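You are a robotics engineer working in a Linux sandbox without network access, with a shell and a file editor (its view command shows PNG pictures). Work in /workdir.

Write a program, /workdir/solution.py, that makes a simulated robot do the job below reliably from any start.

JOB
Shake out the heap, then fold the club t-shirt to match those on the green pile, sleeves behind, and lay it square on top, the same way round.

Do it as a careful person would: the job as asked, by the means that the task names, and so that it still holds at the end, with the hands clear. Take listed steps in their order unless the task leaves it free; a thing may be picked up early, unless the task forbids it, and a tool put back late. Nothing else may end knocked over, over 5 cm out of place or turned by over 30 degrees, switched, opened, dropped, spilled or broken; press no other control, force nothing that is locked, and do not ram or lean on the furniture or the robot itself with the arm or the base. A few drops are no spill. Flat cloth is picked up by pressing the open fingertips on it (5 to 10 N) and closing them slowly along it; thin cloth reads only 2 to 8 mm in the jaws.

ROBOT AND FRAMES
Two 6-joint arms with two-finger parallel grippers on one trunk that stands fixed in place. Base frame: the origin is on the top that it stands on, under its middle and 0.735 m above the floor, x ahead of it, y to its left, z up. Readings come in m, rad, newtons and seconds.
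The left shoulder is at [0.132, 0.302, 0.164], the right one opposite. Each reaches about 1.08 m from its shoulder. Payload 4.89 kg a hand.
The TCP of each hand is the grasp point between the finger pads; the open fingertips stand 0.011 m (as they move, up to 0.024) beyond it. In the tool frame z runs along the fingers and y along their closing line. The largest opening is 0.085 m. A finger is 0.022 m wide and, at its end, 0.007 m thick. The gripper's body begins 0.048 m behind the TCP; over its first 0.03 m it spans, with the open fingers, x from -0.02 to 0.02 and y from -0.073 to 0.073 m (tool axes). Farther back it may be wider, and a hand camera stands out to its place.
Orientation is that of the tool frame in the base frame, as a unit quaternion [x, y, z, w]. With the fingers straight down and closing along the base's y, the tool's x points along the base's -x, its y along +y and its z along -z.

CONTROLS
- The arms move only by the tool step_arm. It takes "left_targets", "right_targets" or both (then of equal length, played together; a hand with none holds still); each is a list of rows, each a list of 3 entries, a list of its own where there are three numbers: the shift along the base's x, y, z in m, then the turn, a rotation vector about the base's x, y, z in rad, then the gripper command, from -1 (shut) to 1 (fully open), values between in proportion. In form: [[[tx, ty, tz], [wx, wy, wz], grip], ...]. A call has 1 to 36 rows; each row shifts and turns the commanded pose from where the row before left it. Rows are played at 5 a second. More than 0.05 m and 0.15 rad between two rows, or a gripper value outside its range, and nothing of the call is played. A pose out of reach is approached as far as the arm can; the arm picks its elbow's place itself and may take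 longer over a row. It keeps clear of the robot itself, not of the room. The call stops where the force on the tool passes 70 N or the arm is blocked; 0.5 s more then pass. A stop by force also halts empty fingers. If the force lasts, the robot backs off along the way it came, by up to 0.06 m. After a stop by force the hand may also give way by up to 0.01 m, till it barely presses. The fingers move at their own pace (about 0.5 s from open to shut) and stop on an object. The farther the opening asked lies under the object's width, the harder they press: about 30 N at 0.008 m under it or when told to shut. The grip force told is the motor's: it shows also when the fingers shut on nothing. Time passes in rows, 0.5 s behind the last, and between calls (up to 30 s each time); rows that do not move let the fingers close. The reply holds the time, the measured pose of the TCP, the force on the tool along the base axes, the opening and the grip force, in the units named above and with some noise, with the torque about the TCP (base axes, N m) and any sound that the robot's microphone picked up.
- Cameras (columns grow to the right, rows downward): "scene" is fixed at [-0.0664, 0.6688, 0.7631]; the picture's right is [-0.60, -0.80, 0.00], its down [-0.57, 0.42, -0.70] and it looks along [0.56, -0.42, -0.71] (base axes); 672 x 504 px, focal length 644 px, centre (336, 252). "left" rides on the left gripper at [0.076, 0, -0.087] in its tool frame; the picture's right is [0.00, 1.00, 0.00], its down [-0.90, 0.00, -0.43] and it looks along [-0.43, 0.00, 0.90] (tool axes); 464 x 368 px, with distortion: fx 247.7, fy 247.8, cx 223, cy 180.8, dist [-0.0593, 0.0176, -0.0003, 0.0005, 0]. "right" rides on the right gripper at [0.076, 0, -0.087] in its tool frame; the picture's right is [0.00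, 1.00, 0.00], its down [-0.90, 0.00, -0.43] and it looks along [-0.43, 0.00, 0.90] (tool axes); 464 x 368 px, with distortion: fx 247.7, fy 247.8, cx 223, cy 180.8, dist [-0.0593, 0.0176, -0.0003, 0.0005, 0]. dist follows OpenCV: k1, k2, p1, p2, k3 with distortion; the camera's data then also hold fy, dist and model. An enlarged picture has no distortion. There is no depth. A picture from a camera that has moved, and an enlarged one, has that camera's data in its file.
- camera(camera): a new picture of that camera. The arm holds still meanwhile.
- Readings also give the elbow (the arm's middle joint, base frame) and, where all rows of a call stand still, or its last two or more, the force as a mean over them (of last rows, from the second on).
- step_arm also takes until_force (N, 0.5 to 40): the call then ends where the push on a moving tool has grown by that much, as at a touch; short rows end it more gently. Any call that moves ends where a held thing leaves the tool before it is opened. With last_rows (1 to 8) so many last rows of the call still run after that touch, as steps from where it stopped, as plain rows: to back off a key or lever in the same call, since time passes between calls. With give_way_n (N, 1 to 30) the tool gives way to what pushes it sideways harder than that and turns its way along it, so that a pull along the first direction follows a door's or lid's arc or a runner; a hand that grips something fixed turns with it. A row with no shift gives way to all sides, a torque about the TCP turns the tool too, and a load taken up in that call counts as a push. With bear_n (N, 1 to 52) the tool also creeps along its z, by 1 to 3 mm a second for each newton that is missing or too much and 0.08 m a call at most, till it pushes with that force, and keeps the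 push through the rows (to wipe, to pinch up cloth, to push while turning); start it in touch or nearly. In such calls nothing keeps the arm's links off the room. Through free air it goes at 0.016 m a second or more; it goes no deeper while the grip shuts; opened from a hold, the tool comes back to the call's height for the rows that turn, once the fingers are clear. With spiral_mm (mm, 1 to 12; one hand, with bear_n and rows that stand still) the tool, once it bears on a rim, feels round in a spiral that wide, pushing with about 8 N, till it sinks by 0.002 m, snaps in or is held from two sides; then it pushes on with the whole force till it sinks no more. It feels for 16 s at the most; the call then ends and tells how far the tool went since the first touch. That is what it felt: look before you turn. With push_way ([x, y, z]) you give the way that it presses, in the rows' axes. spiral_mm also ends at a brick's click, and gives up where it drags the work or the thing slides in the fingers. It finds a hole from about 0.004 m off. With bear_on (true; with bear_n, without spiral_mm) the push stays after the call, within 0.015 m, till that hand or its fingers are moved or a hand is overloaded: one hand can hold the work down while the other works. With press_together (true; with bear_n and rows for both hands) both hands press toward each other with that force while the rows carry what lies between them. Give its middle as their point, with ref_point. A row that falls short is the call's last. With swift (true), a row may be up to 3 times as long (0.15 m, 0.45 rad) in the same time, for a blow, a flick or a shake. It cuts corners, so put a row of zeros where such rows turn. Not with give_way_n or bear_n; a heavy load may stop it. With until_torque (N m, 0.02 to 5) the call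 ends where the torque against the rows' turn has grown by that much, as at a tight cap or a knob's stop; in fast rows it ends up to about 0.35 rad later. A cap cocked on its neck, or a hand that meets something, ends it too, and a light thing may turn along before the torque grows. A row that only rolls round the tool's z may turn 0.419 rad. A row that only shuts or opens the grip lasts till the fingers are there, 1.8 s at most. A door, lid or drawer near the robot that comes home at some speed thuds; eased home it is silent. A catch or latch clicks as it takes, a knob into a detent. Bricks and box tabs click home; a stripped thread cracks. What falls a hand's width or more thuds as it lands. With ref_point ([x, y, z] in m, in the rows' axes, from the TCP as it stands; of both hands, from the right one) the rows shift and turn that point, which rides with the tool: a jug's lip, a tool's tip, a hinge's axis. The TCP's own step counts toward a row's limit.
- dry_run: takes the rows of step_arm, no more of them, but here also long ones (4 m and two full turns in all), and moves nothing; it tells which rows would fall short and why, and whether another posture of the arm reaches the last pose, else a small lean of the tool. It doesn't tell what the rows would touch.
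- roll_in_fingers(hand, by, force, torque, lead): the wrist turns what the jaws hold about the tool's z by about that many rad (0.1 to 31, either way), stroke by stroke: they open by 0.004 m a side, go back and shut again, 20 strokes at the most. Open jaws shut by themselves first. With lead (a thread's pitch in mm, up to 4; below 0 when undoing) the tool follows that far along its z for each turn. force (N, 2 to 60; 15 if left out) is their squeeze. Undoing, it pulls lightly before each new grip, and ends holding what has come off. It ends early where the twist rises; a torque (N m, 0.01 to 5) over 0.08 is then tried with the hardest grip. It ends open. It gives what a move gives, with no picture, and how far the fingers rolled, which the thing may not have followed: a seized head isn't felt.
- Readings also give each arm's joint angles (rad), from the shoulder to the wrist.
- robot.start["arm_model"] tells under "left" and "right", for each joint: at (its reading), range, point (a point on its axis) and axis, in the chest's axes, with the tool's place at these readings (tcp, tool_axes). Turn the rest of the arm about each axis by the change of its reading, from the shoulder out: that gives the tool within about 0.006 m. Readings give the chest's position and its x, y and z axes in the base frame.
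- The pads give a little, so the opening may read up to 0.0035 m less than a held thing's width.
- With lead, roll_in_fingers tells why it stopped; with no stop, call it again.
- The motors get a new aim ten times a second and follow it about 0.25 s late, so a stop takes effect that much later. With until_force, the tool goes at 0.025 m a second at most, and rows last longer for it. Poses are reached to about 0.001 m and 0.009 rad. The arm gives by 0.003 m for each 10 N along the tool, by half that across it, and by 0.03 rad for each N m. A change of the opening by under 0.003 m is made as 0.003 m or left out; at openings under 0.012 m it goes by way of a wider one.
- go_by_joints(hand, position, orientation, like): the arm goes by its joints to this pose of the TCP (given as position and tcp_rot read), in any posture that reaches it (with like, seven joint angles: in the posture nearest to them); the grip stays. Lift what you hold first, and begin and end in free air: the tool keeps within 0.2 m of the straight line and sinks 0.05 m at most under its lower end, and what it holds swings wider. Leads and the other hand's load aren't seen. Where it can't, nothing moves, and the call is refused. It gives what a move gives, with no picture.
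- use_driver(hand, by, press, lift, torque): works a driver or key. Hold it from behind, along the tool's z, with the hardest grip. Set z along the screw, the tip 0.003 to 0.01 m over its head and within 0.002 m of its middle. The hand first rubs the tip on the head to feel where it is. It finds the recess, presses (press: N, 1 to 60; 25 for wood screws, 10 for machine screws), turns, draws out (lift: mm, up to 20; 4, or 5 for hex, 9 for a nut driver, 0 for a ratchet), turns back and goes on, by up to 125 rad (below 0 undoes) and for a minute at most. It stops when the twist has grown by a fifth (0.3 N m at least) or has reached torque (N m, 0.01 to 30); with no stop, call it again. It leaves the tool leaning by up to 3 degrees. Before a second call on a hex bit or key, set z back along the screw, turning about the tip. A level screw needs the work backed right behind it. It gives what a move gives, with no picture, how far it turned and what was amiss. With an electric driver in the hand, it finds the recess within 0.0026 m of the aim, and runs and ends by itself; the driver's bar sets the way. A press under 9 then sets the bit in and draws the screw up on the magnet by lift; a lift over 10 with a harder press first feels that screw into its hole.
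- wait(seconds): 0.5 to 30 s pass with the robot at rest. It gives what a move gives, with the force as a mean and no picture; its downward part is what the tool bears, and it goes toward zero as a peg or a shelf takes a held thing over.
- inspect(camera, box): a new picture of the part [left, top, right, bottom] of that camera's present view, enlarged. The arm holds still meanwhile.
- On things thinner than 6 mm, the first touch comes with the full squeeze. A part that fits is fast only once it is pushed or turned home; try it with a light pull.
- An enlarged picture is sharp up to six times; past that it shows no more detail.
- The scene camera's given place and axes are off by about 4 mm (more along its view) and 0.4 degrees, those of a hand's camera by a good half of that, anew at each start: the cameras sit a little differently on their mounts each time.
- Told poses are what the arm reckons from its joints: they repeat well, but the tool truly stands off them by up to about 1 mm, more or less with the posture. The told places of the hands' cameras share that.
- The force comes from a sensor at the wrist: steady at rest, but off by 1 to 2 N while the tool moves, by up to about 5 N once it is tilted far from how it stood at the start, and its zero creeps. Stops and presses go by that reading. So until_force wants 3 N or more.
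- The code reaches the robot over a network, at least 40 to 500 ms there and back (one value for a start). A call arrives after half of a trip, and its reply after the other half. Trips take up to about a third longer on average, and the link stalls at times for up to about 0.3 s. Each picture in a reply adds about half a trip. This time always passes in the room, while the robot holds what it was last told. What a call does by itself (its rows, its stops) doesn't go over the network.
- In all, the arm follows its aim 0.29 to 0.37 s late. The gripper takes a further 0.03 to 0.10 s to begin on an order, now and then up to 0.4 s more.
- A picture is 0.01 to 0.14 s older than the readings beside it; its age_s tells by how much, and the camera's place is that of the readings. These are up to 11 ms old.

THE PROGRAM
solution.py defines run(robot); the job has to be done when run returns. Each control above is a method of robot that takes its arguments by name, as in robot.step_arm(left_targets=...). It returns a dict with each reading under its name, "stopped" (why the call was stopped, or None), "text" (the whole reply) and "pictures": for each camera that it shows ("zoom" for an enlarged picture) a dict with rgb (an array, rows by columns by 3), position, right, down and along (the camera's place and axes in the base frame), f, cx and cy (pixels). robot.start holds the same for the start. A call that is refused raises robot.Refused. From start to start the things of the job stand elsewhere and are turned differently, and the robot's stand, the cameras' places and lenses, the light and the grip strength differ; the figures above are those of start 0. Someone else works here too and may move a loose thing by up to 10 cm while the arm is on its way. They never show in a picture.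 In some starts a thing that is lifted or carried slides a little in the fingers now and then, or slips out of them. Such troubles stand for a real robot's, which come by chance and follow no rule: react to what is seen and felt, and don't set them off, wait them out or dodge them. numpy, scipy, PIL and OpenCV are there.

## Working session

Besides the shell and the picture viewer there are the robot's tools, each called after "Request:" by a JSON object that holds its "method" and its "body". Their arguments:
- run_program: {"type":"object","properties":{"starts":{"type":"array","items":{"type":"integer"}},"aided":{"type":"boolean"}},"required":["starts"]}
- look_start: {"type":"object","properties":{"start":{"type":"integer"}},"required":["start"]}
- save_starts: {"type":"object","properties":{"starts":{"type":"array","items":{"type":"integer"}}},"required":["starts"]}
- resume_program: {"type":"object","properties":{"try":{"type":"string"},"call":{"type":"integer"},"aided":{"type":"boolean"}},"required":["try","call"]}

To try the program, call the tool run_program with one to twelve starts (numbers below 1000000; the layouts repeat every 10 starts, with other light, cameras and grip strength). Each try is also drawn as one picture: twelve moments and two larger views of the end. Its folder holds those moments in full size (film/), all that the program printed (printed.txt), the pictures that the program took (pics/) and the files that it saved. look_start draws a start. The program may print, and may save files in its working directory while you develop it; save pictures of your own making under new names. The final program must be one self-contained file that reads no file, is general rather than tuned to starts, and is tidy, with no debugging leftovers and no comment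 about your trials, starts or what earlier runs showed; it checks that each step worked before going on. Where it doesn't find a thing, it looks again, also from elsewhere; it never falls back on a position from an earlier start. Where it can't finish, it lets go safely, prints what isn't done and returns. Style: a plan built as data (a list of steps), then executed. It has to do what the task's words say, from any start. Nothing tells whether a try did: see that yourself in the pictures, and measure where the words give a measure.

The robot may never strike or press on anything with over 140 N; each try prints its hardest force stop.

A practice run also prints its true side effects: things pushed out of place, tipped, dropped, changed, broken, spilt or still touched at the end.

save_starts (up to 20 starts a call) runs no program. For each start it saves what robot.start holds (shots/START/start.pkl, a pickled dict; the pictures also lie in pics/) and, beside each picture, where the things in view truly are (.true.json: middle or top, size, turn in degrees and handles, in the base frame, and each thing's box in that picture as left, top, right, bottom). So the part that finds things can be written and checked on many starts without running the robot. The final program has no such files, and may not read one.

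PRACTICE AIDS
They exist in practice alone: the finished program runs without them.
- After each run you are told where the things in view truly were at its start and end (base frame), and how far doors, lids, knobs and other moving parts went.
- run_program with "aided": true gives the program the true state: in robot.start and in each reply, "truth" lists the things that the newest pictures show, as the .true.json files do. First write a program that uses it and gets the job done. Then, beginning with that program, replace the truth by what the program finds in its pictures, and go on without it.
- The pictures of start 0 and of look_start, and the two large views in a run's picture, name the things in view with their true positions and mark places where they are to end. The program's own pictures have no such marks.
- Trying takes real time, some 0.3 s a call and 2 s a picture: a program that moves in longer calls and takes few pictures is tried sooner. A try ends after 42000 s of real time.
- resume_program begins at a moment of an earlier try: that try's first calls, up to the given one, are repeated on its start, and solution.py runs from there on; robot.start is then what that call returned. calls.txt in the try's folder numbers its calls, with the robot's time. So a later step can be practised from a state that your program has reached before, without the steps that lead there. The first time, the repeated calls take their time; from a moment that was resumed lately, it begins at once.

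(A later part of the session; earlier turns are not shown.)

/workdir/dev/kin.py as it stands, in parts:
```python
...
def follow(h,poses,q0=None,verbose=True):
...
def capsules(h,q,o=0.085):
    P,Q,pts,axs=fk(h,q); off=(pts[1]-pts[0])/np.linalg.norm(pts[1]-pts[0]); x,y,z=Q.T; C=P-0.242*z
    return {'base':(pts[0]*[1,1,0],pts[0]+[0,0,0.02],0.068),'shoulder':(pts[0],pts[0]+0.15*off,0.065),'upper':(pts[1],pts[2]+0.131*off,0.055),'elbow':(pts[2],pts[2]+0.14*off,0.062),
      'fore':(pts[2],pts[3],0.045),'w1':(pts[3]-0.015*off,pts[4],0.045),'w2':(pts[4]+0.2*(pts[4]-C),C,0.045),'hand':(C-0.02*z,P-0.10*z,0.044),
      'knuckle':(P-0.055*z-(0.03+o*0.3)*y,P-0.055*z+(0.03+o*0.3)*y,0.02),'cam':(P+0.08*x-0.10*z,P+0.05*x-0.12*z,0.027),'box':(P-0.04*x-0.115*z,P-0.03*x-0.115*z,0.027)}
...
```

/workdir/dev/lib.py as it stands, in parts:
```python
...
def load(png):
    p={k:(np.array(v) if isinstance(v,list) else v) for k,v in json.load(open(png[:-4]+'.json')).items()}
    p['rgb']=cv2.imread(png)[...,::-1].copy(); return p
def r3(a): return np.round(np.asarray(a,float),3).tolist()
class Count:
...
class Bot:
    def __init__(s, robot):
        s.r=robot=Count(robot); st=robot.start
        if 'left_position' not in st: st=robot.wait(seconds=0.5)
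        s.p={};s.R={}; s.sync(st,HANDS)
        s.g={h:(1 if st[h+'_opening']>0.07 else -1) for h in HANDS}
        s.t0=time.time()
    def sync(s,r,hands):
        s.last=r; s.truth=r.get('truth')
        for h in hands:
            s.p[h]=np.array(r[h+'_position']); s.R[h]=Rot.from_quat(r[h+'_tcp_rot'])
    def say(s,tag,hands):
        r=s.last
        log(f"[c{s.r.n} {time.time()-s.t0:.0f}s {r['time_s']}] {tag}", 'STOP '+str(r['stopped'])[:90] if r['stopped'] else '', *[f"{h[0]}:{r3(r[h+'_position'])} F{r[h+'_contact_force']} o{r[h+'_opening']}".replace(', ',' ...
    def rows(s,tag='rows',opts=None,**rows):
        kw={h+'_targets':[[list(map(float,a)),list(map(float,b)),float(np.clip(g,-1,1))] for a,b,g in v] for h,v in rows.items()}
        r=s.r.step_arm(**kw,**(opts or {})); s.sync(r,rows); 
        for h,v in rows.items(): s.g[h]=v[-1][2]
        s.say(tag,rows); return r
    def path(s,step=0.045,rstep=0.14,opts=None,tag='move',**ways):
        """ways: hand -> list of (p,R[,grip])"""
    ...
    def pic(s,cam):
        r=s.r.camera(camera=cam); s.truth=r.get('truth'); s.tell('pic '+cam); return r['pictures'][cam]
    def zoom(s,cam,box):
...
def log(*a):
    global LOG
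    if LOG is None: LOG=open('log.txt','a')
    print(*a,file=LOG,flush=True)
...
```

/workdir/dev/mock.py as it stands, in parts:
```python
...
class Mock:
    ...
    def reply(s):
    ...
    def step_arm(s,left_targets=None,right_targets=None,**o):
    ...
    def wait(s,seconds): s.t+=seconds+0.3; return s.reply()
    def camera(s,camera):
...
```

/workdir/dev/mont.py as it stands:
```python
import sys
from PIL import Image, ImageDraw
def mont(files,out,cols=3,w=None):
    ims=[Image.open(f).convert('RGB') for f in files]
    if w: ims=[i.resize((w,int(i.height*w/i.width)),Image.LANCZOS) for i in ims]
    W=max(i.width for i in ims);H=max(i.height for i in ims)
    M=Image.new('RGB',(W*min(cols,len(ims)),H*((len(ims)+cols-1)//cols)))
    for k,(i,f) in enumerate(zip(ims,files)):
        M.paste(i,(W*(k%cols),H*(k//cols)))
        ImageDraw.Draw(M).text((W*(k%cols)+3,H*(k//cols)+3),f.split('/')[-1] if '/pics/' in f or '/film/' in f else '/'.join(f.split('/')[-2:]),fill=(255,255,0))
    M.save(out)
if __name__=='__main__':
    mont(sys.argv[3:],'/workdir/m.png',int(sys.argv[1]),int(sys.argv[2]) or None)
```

View /workdir/runs/007_start0/film.png

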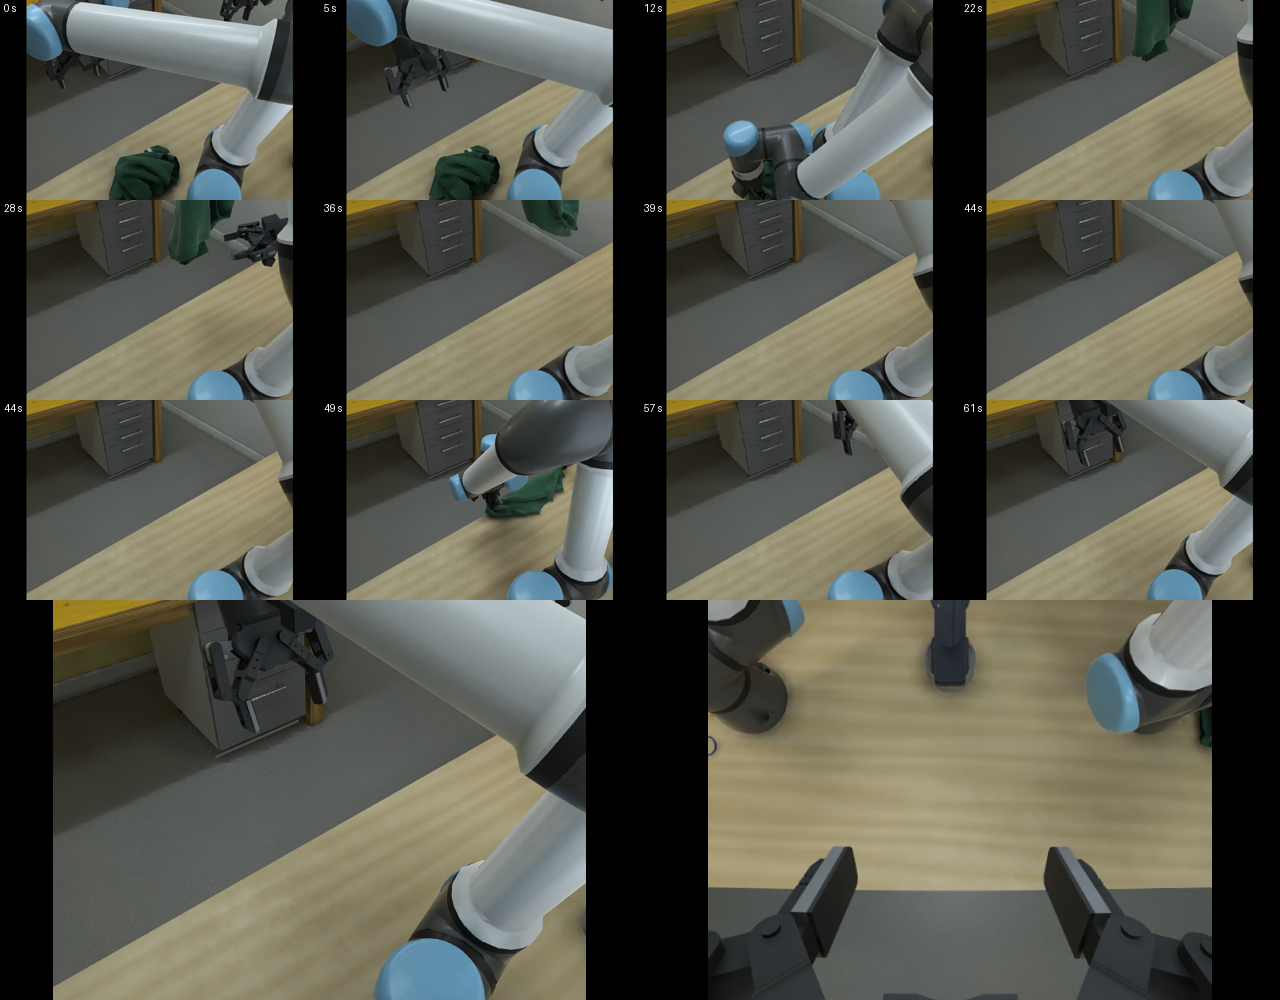

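```bash
cd /workdir && cat runs/007_start0/log.txt | cut -c1-220 | head -70; grep -il window runs/*/printed.txt
```

```text
[4s real, 5.3] move STOP stopped in row 12 (right hand): the arm was blocked; the commanded pose is now the measured one l: p[0.357, 0.503, 0.344] F[0.6, -0.1, 0.4] o0.0853 ff0.1 j[-0.57, -0.29, 0.0, 1.78, 1.19, 1.76, -0
   SHORT left 0.028 0.084 0.0, 1.0]]
hardest press of base, trunk or arm so far: 117 N
stops so far: 1
stopped in row 12 (right hand): the arm was blocked; the commanded pose is now the measured one
   SHORT right 0.051 0.287 0.0, 1.0]]
hardest press of base, trunk or arm so far: 117 N
stops so far: 1
stopped in row 12 (right hand): the arm was blocked; the commanded pose is now the measured one
    pic left [[0.24, 0.516, 0.002], [0.264, 0.437, 0.005], [0.229, 0.392, 0.001], [0.298, 0.558, 0.001]] [0.354, 0.375, 0.009] 0.17
[8s real, 9.4] move  l: p[0.284, 0.566, 0.09] F[0.2, -0.9, 0.9] o0.0616 ff0.1 j[-1.1, -0.49, 0.0, 2.62, 2.13, 1.57, 0.81]
    pic left [[0.24, 0.516, 0.002], [0.264, 0.437, 0.005], [0.229, 0.392, 0.001], [0.298, 0.558, 0.001]] [0.354, 0.375, 0.009] 0.17
[20s real, 11.6] move  l: p[0.284, 0.566, 0.028] F[0.5, -0.8, 1.0] o0.0588 ff0.1 j[-1.1, -0.29, 0.0, 2.73, 2.45, 1.57, 0.8]
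[96s real, 16.3] press  l: p[0.284, 0.566, 0.026] F[0.3, 0.0, 6.4] o0.0043 ff29.6 j[-1.11, -0.27, 0.0, 2.74, 2.46, 1.57, 0.8]
[215s real, 22.2] move  l: p[0.35, 0.24, 0.799] F[-1.6, -0.3, -0.7] o0.0041 ff29.5 j[0.15, -0.22, 0.0, 0.69, 1.14, 1.57, -0.0]
    pic right [[0.308, 0.178, 0.508], [0.395, 0.263, 0.324], [0.369, 0.255, 0.328], [0.349, 0.239, 0.774]] [0.275, 0.215, 0.539] 0.11
[264s real, 25.5] shake  l: p[0.351, 0.24, 0.799] F[-0.8, -0.5, -1.9] o0.0041 ff29.1 j[0.16, -0.22, 0.0, 0.7, 1.14, 1.57, 0.0]
    pic right [[0.312, 0.173, 0.508], [0.396, 0.265, 0.324], [0.37, 0.254, 0.327], [0.349, 0.239, 0.774]] [0.277, 0.208, 0.539] 0.11
[296s real, 27.6] move  r: p[0.292, 0.151, 0.374] F[-4.1, 7.0, -1.4] o0.0853 ff0.1 j[0.96, 0.09, 0.0, 2.16, 3.55, 1.57, 0.0]
    pic right [[0.31, 0.174, 0.508], [0.391, 0.267, 0.324], [0.368, 0.253, 0.327], [0.349, 0.239, 0.774]] [0.275, 0.211, 0.539] 0.11
    tip [0.353, 0.239, 0.336] [0.349, 0.241, 0.326] [0.365, 0.266, 0.327] 0.0014
[368s real, 32.6] move  r: p[0.366, 0.268, 0.344] F[-3.8, 7.4, -1.1] o0.0036 ff29.2 j[0.98, 0.42, 0.0, 1.82, 3.55, 1.58, 0.0]
    taken [[0.313, 0.177, 0.507], [0.413, 0.289, 0.328], [0.376, 0.28, 0.324], [0.349, 0.239, 0.774]] [0.276, 0.213, 0.538] 0.11
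D 0.45635749144722065
[426s real, 35.8] move  l: p[0.34, 0.254, 0.69] F[-0.1, -0.8, -0.3] o0.0041 ff30.1 j[0.06, -0.36, 0.0, 1.03, 1.11, 1.51, -0.14] r: p[0.349, 0.0, 0.462] F[-1.5, 2.5, -0.7] o0.0036 ff30.3 j[0.69, -0.22, 0.0, 1.63, 1.86, 1.
[515s real, 38.6] move  l: p[0.33, 0.209, 0.58] F[0.2, -2.4, -0.1] o0.0041 ff29.8 j[0.12, -0.28, 0.0, 1.18, 0.92, 1.39, -1.44] r: p[0.329, -0.207, 0.579] F[-0.7, 3.2, -0.9] o0.0036 ff30.0 j[0.14, -0.28, 0.0, 1.18, 0.92, 
    pic scene [[0.277, -0.038, 0.516], [0.32, -0.203, 0.515], [0.33, -0.218, 0.558], [0.329, 0.223, 0.558]] [0.282, 0.01, 0.47] 0.23
[635s real, 40.7] stretch STOP stopped in row 5 (left hand): the force on the tool changed by as much as was asked; the commanded pose now lies on the row's line, as far along as the tool got l: p[0.33, 0.222, 0.58] F[0.
w 0.4383
[703s real, 41.8] move  l: p[0.33, 0.22, 0.579] F[0.0, -3.9, -0.1] o0.0041 ff29.9 j[0.09, -0.29, 0.0, 1.19, 0.91, 1.4, -1.48] r: p[0.33, -0.22, 0.58] F[-1.0, 3.1, -0.6] o0.0036 ff29.7 j[0.09, -0.29, 0.0, 1.19, 0.91, 1.4,
[884s real, 44.2] shake  l: p[0.33, 0.22, 0.579] F[-0.1, -3.6, 0.3] o0.0041 ff29.9 j[0.09, -0.29, 0.0, 1.19, 0.91, 1.4, -1.48] r: p[0.33, -0.219, 0.58] F[-0.3, 4.1, -1.2] o0.0036 ff29.5 j[0.09, -0.29, 0.0, 1.18, 0.91, 1.
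    pic scene [[0.28, -0.025, 0.517], [0.325, -0.213, 0.513], [0.331, -0.231, 0.558], [0.329, 0.234, 0.556]] [0.287, 0.015, 0.471] 0.21
    pic left [[0.28, -0.025, 0.517], [0.324, -0.213, 0.513], [0.331, -0.231, 0.558], [0.329, 0.234, 0.556]] [0.287, 0.015, 0.471] 0.21
[1089s real, 49.0] move  l: p[0.46, 0.218, 0.042] F[0.0, -4.6, 1.1] o0.0041 ff30.0 j[0.16, 0.18, 0.0, 2.26, 2.44, 1.57, -1.41] r: p[0.461, -0.219, 0.041] F[-0.6, 3.8, -0.3] o0.0036 ff29.7 j[0.16, 0.18, 0.0, 2.26, 2.44, 1
    pic scene [[0.386, -0.019, 0.026], [0.431, -0.204, 0.007], [0.461, -0.234, 0.021], [0.459, 0.236, 0.022]] [0.357, 0.018, 0.002] 0.29
[1170s real, 53.5] move  l: p[0.56, 0.249, 0.241] F[-0.4, -0.4, 0.5] o0.0508 ff0.0 j[0.07, 0.08, 0.0, 1.76, 1.84, 1.57, -1.5] r: p[0.559, -0.25, 0.24] F[0.1, 0.6, -0.9] o0.0508 ff0.0 j[0.07, 0.08, 0.0, 1.77, 1.84, 1.57, 
[1173s real, 56.8] move  l: p[0.27, 0.22, 0.419] F[0.8, -0.3, 0.3] o0.0853 ff0.0 j[0.2, -0.29, 0.0, 1.58, 0.86, 1.49, 0.18] r: p[0.27, -0.22, 0.42] F[0.9, -0.7, 0.5] o0.0853 ff0.2 j[0.2, -0.29, 0.0, 1.57, 0.86, 1.49, 0.1
    pic left [[0.536, 0.155, -0.733], [0.481, 0.057, -0.734], [0.455, -0.024, -0.734], [0.62, 0.031, -0.726]] [0.546, -0.091, -0.724] 0.27
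    pic right [[0.536, 0.155, -0.733], [0.481, 0.057, -0.734], [0.455, -0.024, -0.734], [0.62, 0.031, -0.726]] [0.546, -0.091, -0.724] 0.27
[1176s real, 59.5] move  l: p[0.351, 0.401, 0.42] F[0.3, -0.4, 1.1] o0.0853 ff0.0 j[-0.3, -0.23, 0.0, 1.54, 0.88, 1.7, -0.27] r: p[0.3, 0.0, 0.449] F[-0.1, -1.6, -0.3] o0.0853 ff0.0 j[0.64, 0.14, 0.0, 1.13, 0.9, 1.31, 0.
    pic right [[0.536, 0.155, -0.733], [0.481, 0.057, -0.734], [0.455, -0.024, -0.734], [0.62, 0.031, -0.726]] [0.546, -0.091, -0.724] 0.27
```

```bash
cd /workdir && cat runs/007_start0/printed.txt | tail -20 | cut -c1-300; python3 - <<'E'
import sys,pickle,re; sys.path.insert(0,'dev')
from kin import *
for s in (0,1,3,5,8,9):
    for l in open(f'runs/007_start{s}/log.txt'):
        if 'blocked' in l and 'STOP' in l:
            js=re.findall(r'([lr]): p\[.*?j\[(.*?)\]',l)
            for h,j in js:
                h={'l':'left','r':'right'}[h]; q=np.array([float(v) for v in j.split(',')]); C=capsules(h,q)
                print(s,l[:18],h,q[:2],{n:round(min(c[0][0],c[1][0])-c[2],3) for n,c in C.items() if n in('elbow','upper')}, np.round(C['elbow'][1],2))
T=pickle.load(open('runs/006_start0/truth.pkl','rb')); print(T)
E
cat runs/006_start0/solution.py
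```

```text
diag real 1179 w 0.438
0 [4s real, 5.3] mov left [-0.57 -0.29] {'upper': np.float64(-0.023), 'elbow': np.float64(-0.101)} [0.04 0.23 0.57]
0 [4s real, 5.3] mov right [ 0.48 -0.65] {'upper': np.float64(-0.287), 'elbow': np.float64(-0.298)} [-0.24 -0.41  0.5 ]
1 [3s real, 4.1] mov left [-0.58 -0.28] {'upper': np.float64(-0.018), 'elbow': np.float64(-0.096)} [0.04 0.23 0.57]
1 [3s real, 4.1] mov right [ 0.44 -0.65] {'upper': np.float64(-0.287), 'elbow': np.float64(-0.297)} [-0.24 -0.4   0.5 ]
1 [378s real, 30.3]  left [ 0.18 -0.79] {'upper': np.float64(-0.317), 'elbow': np.float64(-0.325)} [-0.26  0.33  0.46]
1 [378s real, 30.3]  right [ 0.47 -0.19] {'upper': np.float64(-0.129), 'elbow': np.float64(-0.14)} [-0.08 -0.33  0.58]
1 [482s real, 39.9]  left [ 0.22 -0.78] {'upper': np.float64(-0.317), 'elbow': np.float64(-0.326)} [-0.26  0.34  0.47]
1 [531s real, 44.7]  left [0.91 0.76] {'upper': np.float64(-0.104), 'elbow': np.float64(0.062)} [0.12 0.1  0.47]
3 [3s real, 4.0] mov left [-0.57 -0.28] {'upper': np.float64(-0.019), 'elbow': np.float64(-0.097)} [0.04 0.23 0.57]
3 [3s real, 4.0] mov right [ 0.49 -0.65] {'upper': np.float64(-0.287), 'elbow': np.float64(-0.298)} [-0.24 -0.41  0.5 ]
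3 [444s real, 36.2]  left [ 0.19 -0.79] {'upper': np.float64(-0.318), 'elbow': np.float64(-0.326)} [-0.26  0.33  0.46]
3 [444s real, 36.2]  right [ 0.46 -0.18] {'upper': np.float64(-0.124), 'elbow': np.float64(-0.135)} [-0.07 -0.32  0.58]
3 [511s real, 43.0]  left [ 0.24 -0.78] {'upper': np.float64(-0.318), 'elbow': np.float64(-0.327)} [-0.27  0.35  0.47]
5 [3s real, 4.3] mov left [-0.61 -0.32] {'upper': np.float64(-0.026), 'elbow': np.float64(-0.108)} [0.03 0.22 0.57]
5 [3s real, 4.3] mov right [ 0.49 -0.65] {'upper': np.float64(-0.287), 'elbow': np.float64(-0.298)} [-0.24 -0.41  0.5 ]
5 [449s real, 31.6]  left [ 0.17 -0.79] {'upper': np.float64(-0.316), 'elbow': np.float64(-0.325)} [-0.26  0.33  0.46]
5 [449s real, 31.6]  right [ 0.48 -0.3 ] {'upper': np.float64(-0.17), 'elbow': np.float64(-0.181)} [-0.12 -0.35  0.57]
5 [510s real, 36.1]  left [ 0.27 -0.77] {'upper': np.float64(-0.317), 'elbow': np.float64(-0.326)} [-0.26  0.36  0.47]
8 [3s real, 4.4] mov left [-0.6  -0.32] {'upper': np.float64(-0.027), 'elbow': np.float64(-0.108)} [0.03 0.22 0.57]
8 [3s real, 4.4] mov right [ 0.46 -0.65] {'upper': np.float64(-0.287), 'elbow': np.float64(-0.298)} [-0.24 -0.4   0.5 ]
9 [3s real, 3.9] mov left [-0.58 -0.32] {'upper': np.float64(-0.031), 'elbow': np.float64(-0.11)} [0.03 0.22 0.57]
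9 [3s real, 3.9] mov right [ 0.43 -0.65] {'upper': np.float64(-0.286), 'elbow': np.float64(-0.297)} [-0.24 -0.39  0.5 ]
9 [477s real, 37.3]  left [ 0.19 -0.79] {'upper': np.float64(-0.318), 'elbow': np.float64(-0.326)} [-0.26  0.33  0.46]
9 [477s real, 37.3]  right [ 0.48 -0.19] {'upper': np.float64(-0.13), 'elbow': np.float64(-0.141)} [-0.08 -0.33  0.58]
[{'name': 'green club t-shirt', 'centre': [0.289, 0.454, 0.03], 'corners': [[0.349, 0.534, 0.009], [0.271, 0.586, 0.014], [0.218, 0.375, 0.012], [0.358, 0.358, 0.006]], 'top_z': 0.088, 'own_corners': [[0.24, 0.516, 0.002], [0.264, 0.437, 0.005], [0.229, 0.392, 0.001], [0.298, 0.558, 0.001]], 'lies_open': 0.17, 'neck': [0.354, 0.375, 0.009]}, {'name': 'folded green t-shirt', 'centre': [0.057, 0.632, 0.031], 'size': [0.215, 0.244, 0.021], 'yaw': 92.0, 'tilt': 0, 'foot_top_z': [0.021, 0.041]}, {'name': 'folded green t-shirt', 'centre': [0.049, 0.627, 0.01], 'size': [0.215, 0.244, 0.021], 'yaw': 89.0, 'tilt': 0, 'foot_top_z': [-0.002, 0.022]}]
import sys; sys.path.insert(0,'/workdir/dev')
from lib import *
def run(robot):
    print('T0',time.time())
    b=Bot(robot)
    b.move(left=([0.33,0.50,0.35],orient(0,25)), right=([0.30,0.0,0.5],orient(0,25)))
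    b.pic('left'); b.pic('right')
    b.move(left=([0.10,0.72,0.30],orient(0,25)))
    b.pic('left')
    pickle.dump(b.truth,open('truth.pkl','wb'))
    print('T1',time.time())
```

```bash
cd /workdir && python3 dev/mont.py 3 1390 runs/006_start0/pics/005_left.png runs/006_start3/pics/005_left.png runs/006_start6/pics/005_left.png
```

```text
Traceback (most recent call last):
  File "/workdir/dev/mont.py", line 13, in <module>
    mont(sys.argv[3:],'/workdir/m.png',int(sys.argv[1]),int(sys.argv[2]) or None)
    ~~~~^^^^^^^^^^^^^^^^^^^^^^^^^^^^^^^^^^^^^^^^^^^^^^^^^^^^^^^^^^^^^^^^^^^^^^^^^
  File "/workdir/dev/mont.py", line 4, in mont
    ims=[Image.open(f).convert('RGB') for f in files]
         ~~~~~~~~~~^^^
FileNotFoundError: [Errno 2] No such file or directory: 'runs/006_start6/pics/005_left.png'
```

View /workdir/m.png

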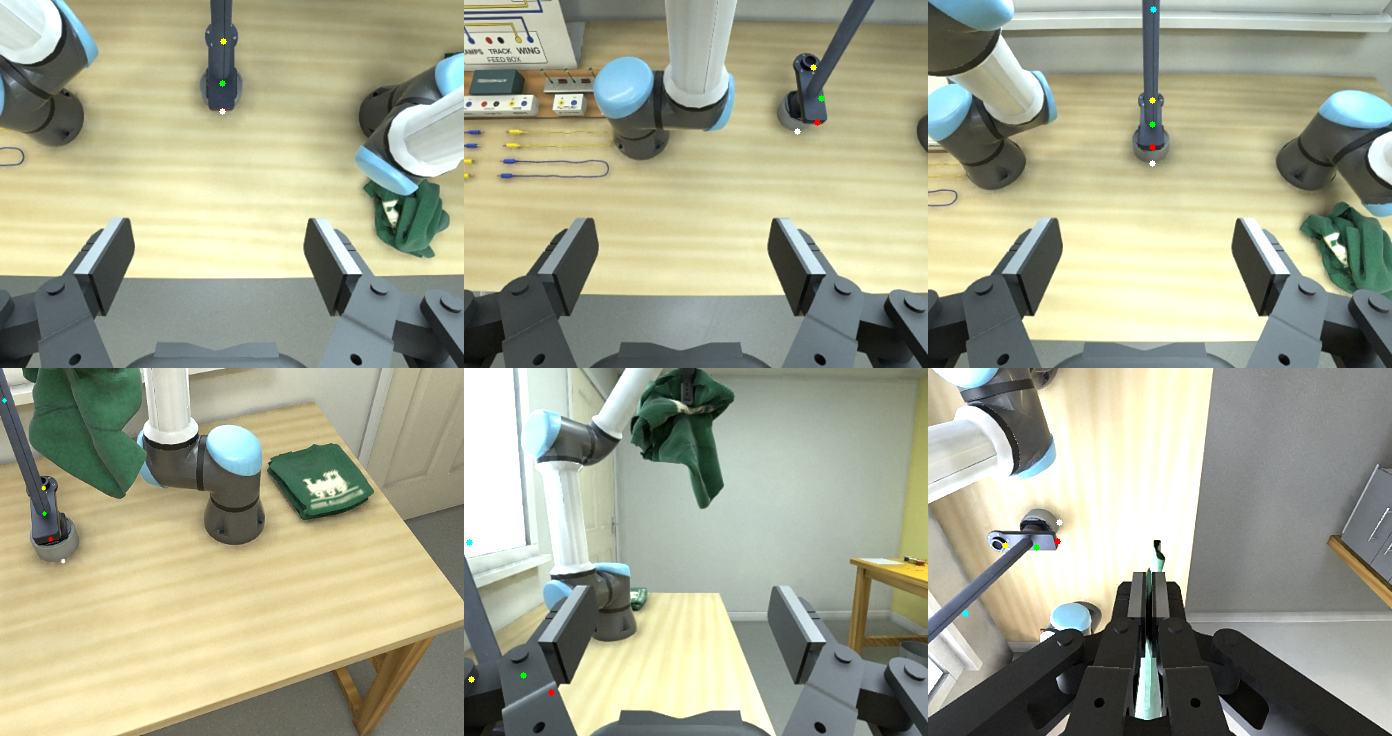

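```bash
cd /workdir && cat > dev/core.py <<'E'
import numpy as np, cv2, time, pickle, os
from scipy import ndimage as ndi
from scipy.spatial.transform import Rotation as Rot
from lib import log, r3, start_no, project, rays, on_plane, tri, Count
from vis import green, blobs, outline, tips

HANDS = ('left', 'right')
SIDE = {'left': 1, 'right': -1}
OTHER = {'left': 'right', 'right': 'left'}
BASE = {'left': np.array([0.06, 0.42]), 'right': np.array([0.06, -0.42])}
DOWN = Rot.from_quat([0, 1, 0, 0])
UP = np.array([0.0, 0.0, 1.0])
STILL = np.zeros(3)
OPEN, SHUT = 0.085, 0.0
REAR_LIMIT = -0.262

def unit(v):
    v = np.asarray(v, float)
    return v / max(np.linalg.norm(v), 1e-9)
def wrap(a, period=360): return (a + period / 2) % period - period / 2
def ang(v): return np.degrees(np.arctan2(v[1], v[0]))
def dirv(a): return np.array([np.cos(np.radians(a)), np.sin(np.radians(a))])
def norm(v): return float(np.linalg.norm(v))

def heading(hand, p):
    d = np.asarray(p, float)[:2] - BASE[hand]
    return ang(d) + SIDE[hand] * np.degrees(np.arcsin(min(1, 0.133 / norm(d))))

def pose(p, yaw, lean=(0, 0), opening=SHUT):
    return np.array([*p, yaw, *lean, opening], float)

def rotation(q):
    return Rot.from_rotvec(np.radians([-q[5], q[4], 0])) * Rot.from_euler('z', q[3], degrees=True) * DOWN

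def fingers(q): return rotation(q).apply(UP)

def changed(q, by=(0, 0, 0), z=None, opening=None):
    q = q.copy(); q[:3] += by
    if z is not None: q[2] = z
    if opening is not None: q[6] = opening
    return q

def read_pose(hand, reply, opening):
    p, turn = np.array(reply[hand + '_position']), Rot.from_quat(reply[hand + '_tcp_rot'])
    back = -turn.apply(UP)
    lean = np.degrees(np.arccos(np.clip(back[2], -1, 1))) * unit(back[:2])
    yaw = ang(-(Rot.from_rotvec(np.radians([lean[1], -lean[0], 0])) * turn).apply([1, 0, 0]))
    ahead = heading(hand, p + 0.242 * back)
    return pose(p, ahead + wrap(yaw - ahead), lean, opening)

def elbow_rear(hand, q):
    """How far back the elbow comes at this pose, and the way the arm points."""
    along = fingers(q); wrist = q[:3] - 0.242 * along
    out = np.r_[dirv(heading(hand, wrist)), 0]; across = np.cross(UP, out)
    joint = wrist - 0.1 * unit(np.cross(along, across)) - np.r_[BASE[hand], 0.164]
    reach = np.hypot(joint @ out, joint[2])
    rise = np.arctan2(joint[2], joint @ out) + np.arccos(np.clip((0.027 + reach ** 2) / (0.85 * reach), -1, 1))
    return BASE[hand][0] + 0.425 * np.cos(rise) * out[0] + min(0, -0.147 * SIDE[hand] * across[0]) - 0.062, out[:2]

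def made_safe(hand, q):
    """The pose with the wrist leant off the arm's own base and the elbow off the window."""
    q = q.copy(); away = q[:2] - BASE[hand]
    if norm(away) < 0.25:
        q[4:6] += max(0, (0.25 - norm(away)) * 260 - q[4:6] @ unit(away)) * unit(away)
    for _ in range(60):
        rear, out = elbow_rear(hand, q)
        if rear > REAR_LIMIT: break
        q[4:6] += out
    return q

def jaw_yaw(hand, p, closing, prefer=None):
    near = heading(hand, p) if prefer is None else prefer
    return near + wrap(closing - 90 - near, 180)

def pointing(hand, p, tilt=0, opening=SHUT, turn=0):
    yaw = heading(hand, p) + turn
    return pose(p, yaw, -tilt * dirv(yaw), opening)

def camera_pose(place, yaw, pitch):
    q = pose(place, yaw, (25.5 - pitch) * dirv(yaw), OPEN)
    return changed(q, -rotation(q).apply([0.076, 0, -0.087]))

def tip_length(opening): return np.sqrt(0.0572 ** 2 - (opening / 2 - 0.005) ** 2) - 0.0332

class Rig:
    def __init__(s, robot):
        s.r = Count(robot); st = robot.start
        if 'left_position' not in st: st = s.r.wait(seconds=0.5)
        s.at = {h: read_pose(h, st, st[h + '_opening'] if st[h + '_opening'] > 0.012 else SHUT) for h in HANDS}
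        s.last = st; s.truth = st.get('truth'); s.t0 = time.time()
    def rows(s, rows, tag='rows', **options):
        targets = {h + '_targets': [[list(map(float, a)), list(map(float, w)), float(np.clip(2 * o / OPEN - 1, -1, 1))] for a, w, o in v] for h, v in rows.items()}
        s.last = r = s.r.step_arm(**targets, **options); s.truth = r.get('truth')
        for h, v in rows.items(): s.at[h] = read_pose(h, r, v[-1][2])
        log(f"[c{s.r.n} {time.time()-s.t0:.0f}s {r['time_s']}] {tag}", 'STOP ' + str(r['stopped'])[:90] if r['stopped'] else '', *[f"{h[0]}:{r3(s.at[h][:3])}{np.round(s.at[h][3:6]).astype(int).tolist()} F{r[h+'_contact_force']} o{r[h+'_opening']}".replace(', ', ',').replace('0.', '.') for h in rows])
        return r
    def move(s, *stations, step=0.046, tag='move', **options):
        """Each station gives a pose for one hand or both; the hands pass them together."""
        hands = [h for h in HANDS if any(h in st for st in stations)]
        now = {h: s.at[h] for h in hands}; sent = dict(now); rows = {h: [] for h in hands}
        for station in stations:
            goal = {h: station.get(h, now[h]) for h in hands}
            t = np.linspace(0, 1, 101)[1:]
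            fine = {h: [made_safe(h, now[h] + k * (goal[h] - now[h])) for k in t] for h in hands}
            for h in hands:
                gap = sent[h] - made_safe(h, now[h])
                fine[h] = [sent[h]] + [q + gap * (1 - k) for q, k in zip(fine[h], t)]
            cost = np.max([np.maximum(np.linalg.norm(np.diff(np.array(f)[:, :3], axis=0), axis=1) / step,
                                      [(rotation(b) * rotation(a).inv()).magnitude() / 0.14 for a, b in zip(f, f[1:])]) for f in fine.values()], axis=0)
            cost = np.r_[0, np.cumsum(cost + 1e-6)]; n = int(np.ceil(cost[-1]))
            for k in np.interp(cost[-1] * np.arange(1, n + 1) / n, cost, np.arange(101)):
                for h in hands:
                    i = min(int(k), 99); q = fine[h][i] + (k - i) * (fine[h][i + 1] - fine[h][i])
                    rows[h].append((q[:3] - sent[h][:3], (rotation(q) * rotation(sent[h]).inv()).as_rotvec(), q[6])); sent[h] = q
            now = goal
        for i in range(0, len(rows[hands[0]]), 36):
            r = s.rows({h: v[i:i + 36] for h, v in rows.items()}, tag, **options)
            if r['stopped']: break
        for h in hands:
            e = norm(s.at[h][:3] - sent[h][:3]); a = (rotation(s.at[h]) * rotation(sent[h]).inv()).magnitude()
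            if e > 0.005 or a > 0.05: log('   SHORT', h, round(e, 3), round(a, 3))
        return r
    def each(s, hands, **change): return {h: changed(s.at[h], **change) for h in hands}
    def pic(s, cam):
        r = s.r.camera(camera=cam); s.truth = r.get('truth'); s.tell('pic ' + cam); return r['pictures'][cam]
    def tell(s, tag=''):
        t = s.shirt()
        log('   ', tag, *([str(t.get(k)).replace(', ', ',').replace('0.', '.') for k in ('own_corners', 'neck', 'lies_open', 'top_z')] if t else []))
    def shirt(s):
        for t in s.truth or []:
            if 'club' in t['name']: return t
E
python3 - <<'E'
import sys; sys.path.insert(0,'/workdir/dev')
from core import *
import kin
rng=np.random.default_rng(0)
for h in HANDS:
  for i in range(8):
    p=[rng.uniform(-0.05,0.4),SIDE[h]*rng.uniform(-0.1,0.2),rng.uniform(0.05,0.6)]
    q=pose(p,heading(h,p)+rng.uniform(-90,90),rng.uniform(-20,20,2))
    j=kin.follow(h,[(q[:3],rotation(q))],verbose=False); C=kin.capsules(h,j)['elbow']
    rp=read_pose(h,{h+'_position':q[:3],h+'_tcp_rot':rotation(q).as_quat()},0)
    print(h,round(min(C[0][0],C[1][0])-C[2],3),round(elbow_rear(h,q)[0],3),np.abs(rp-q).max().round(4))
E
```

```text
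left -0.059 -0.059 0.0
left -0.15 -0.15 0.0
left -0.015 -0.015 0.0
left -0.14 -0.14 0.0
left -0.101 -0.101 0.0
left -0.091 -0.091 0.0
left -0.195 -0.194 0.0
left -0.173 -0.173 0.0
right -0.295 -0.294 0.0
right -0.173 -0.173 0.0
right -0.118 -0.118 0.0
right -0.226 -0.225 0.0
right -0.232 -0.232 0.0
right -0.053 -0.053 0.0
right -0.205 -0.205 0.0
right 0.026 0.026 0.0
```

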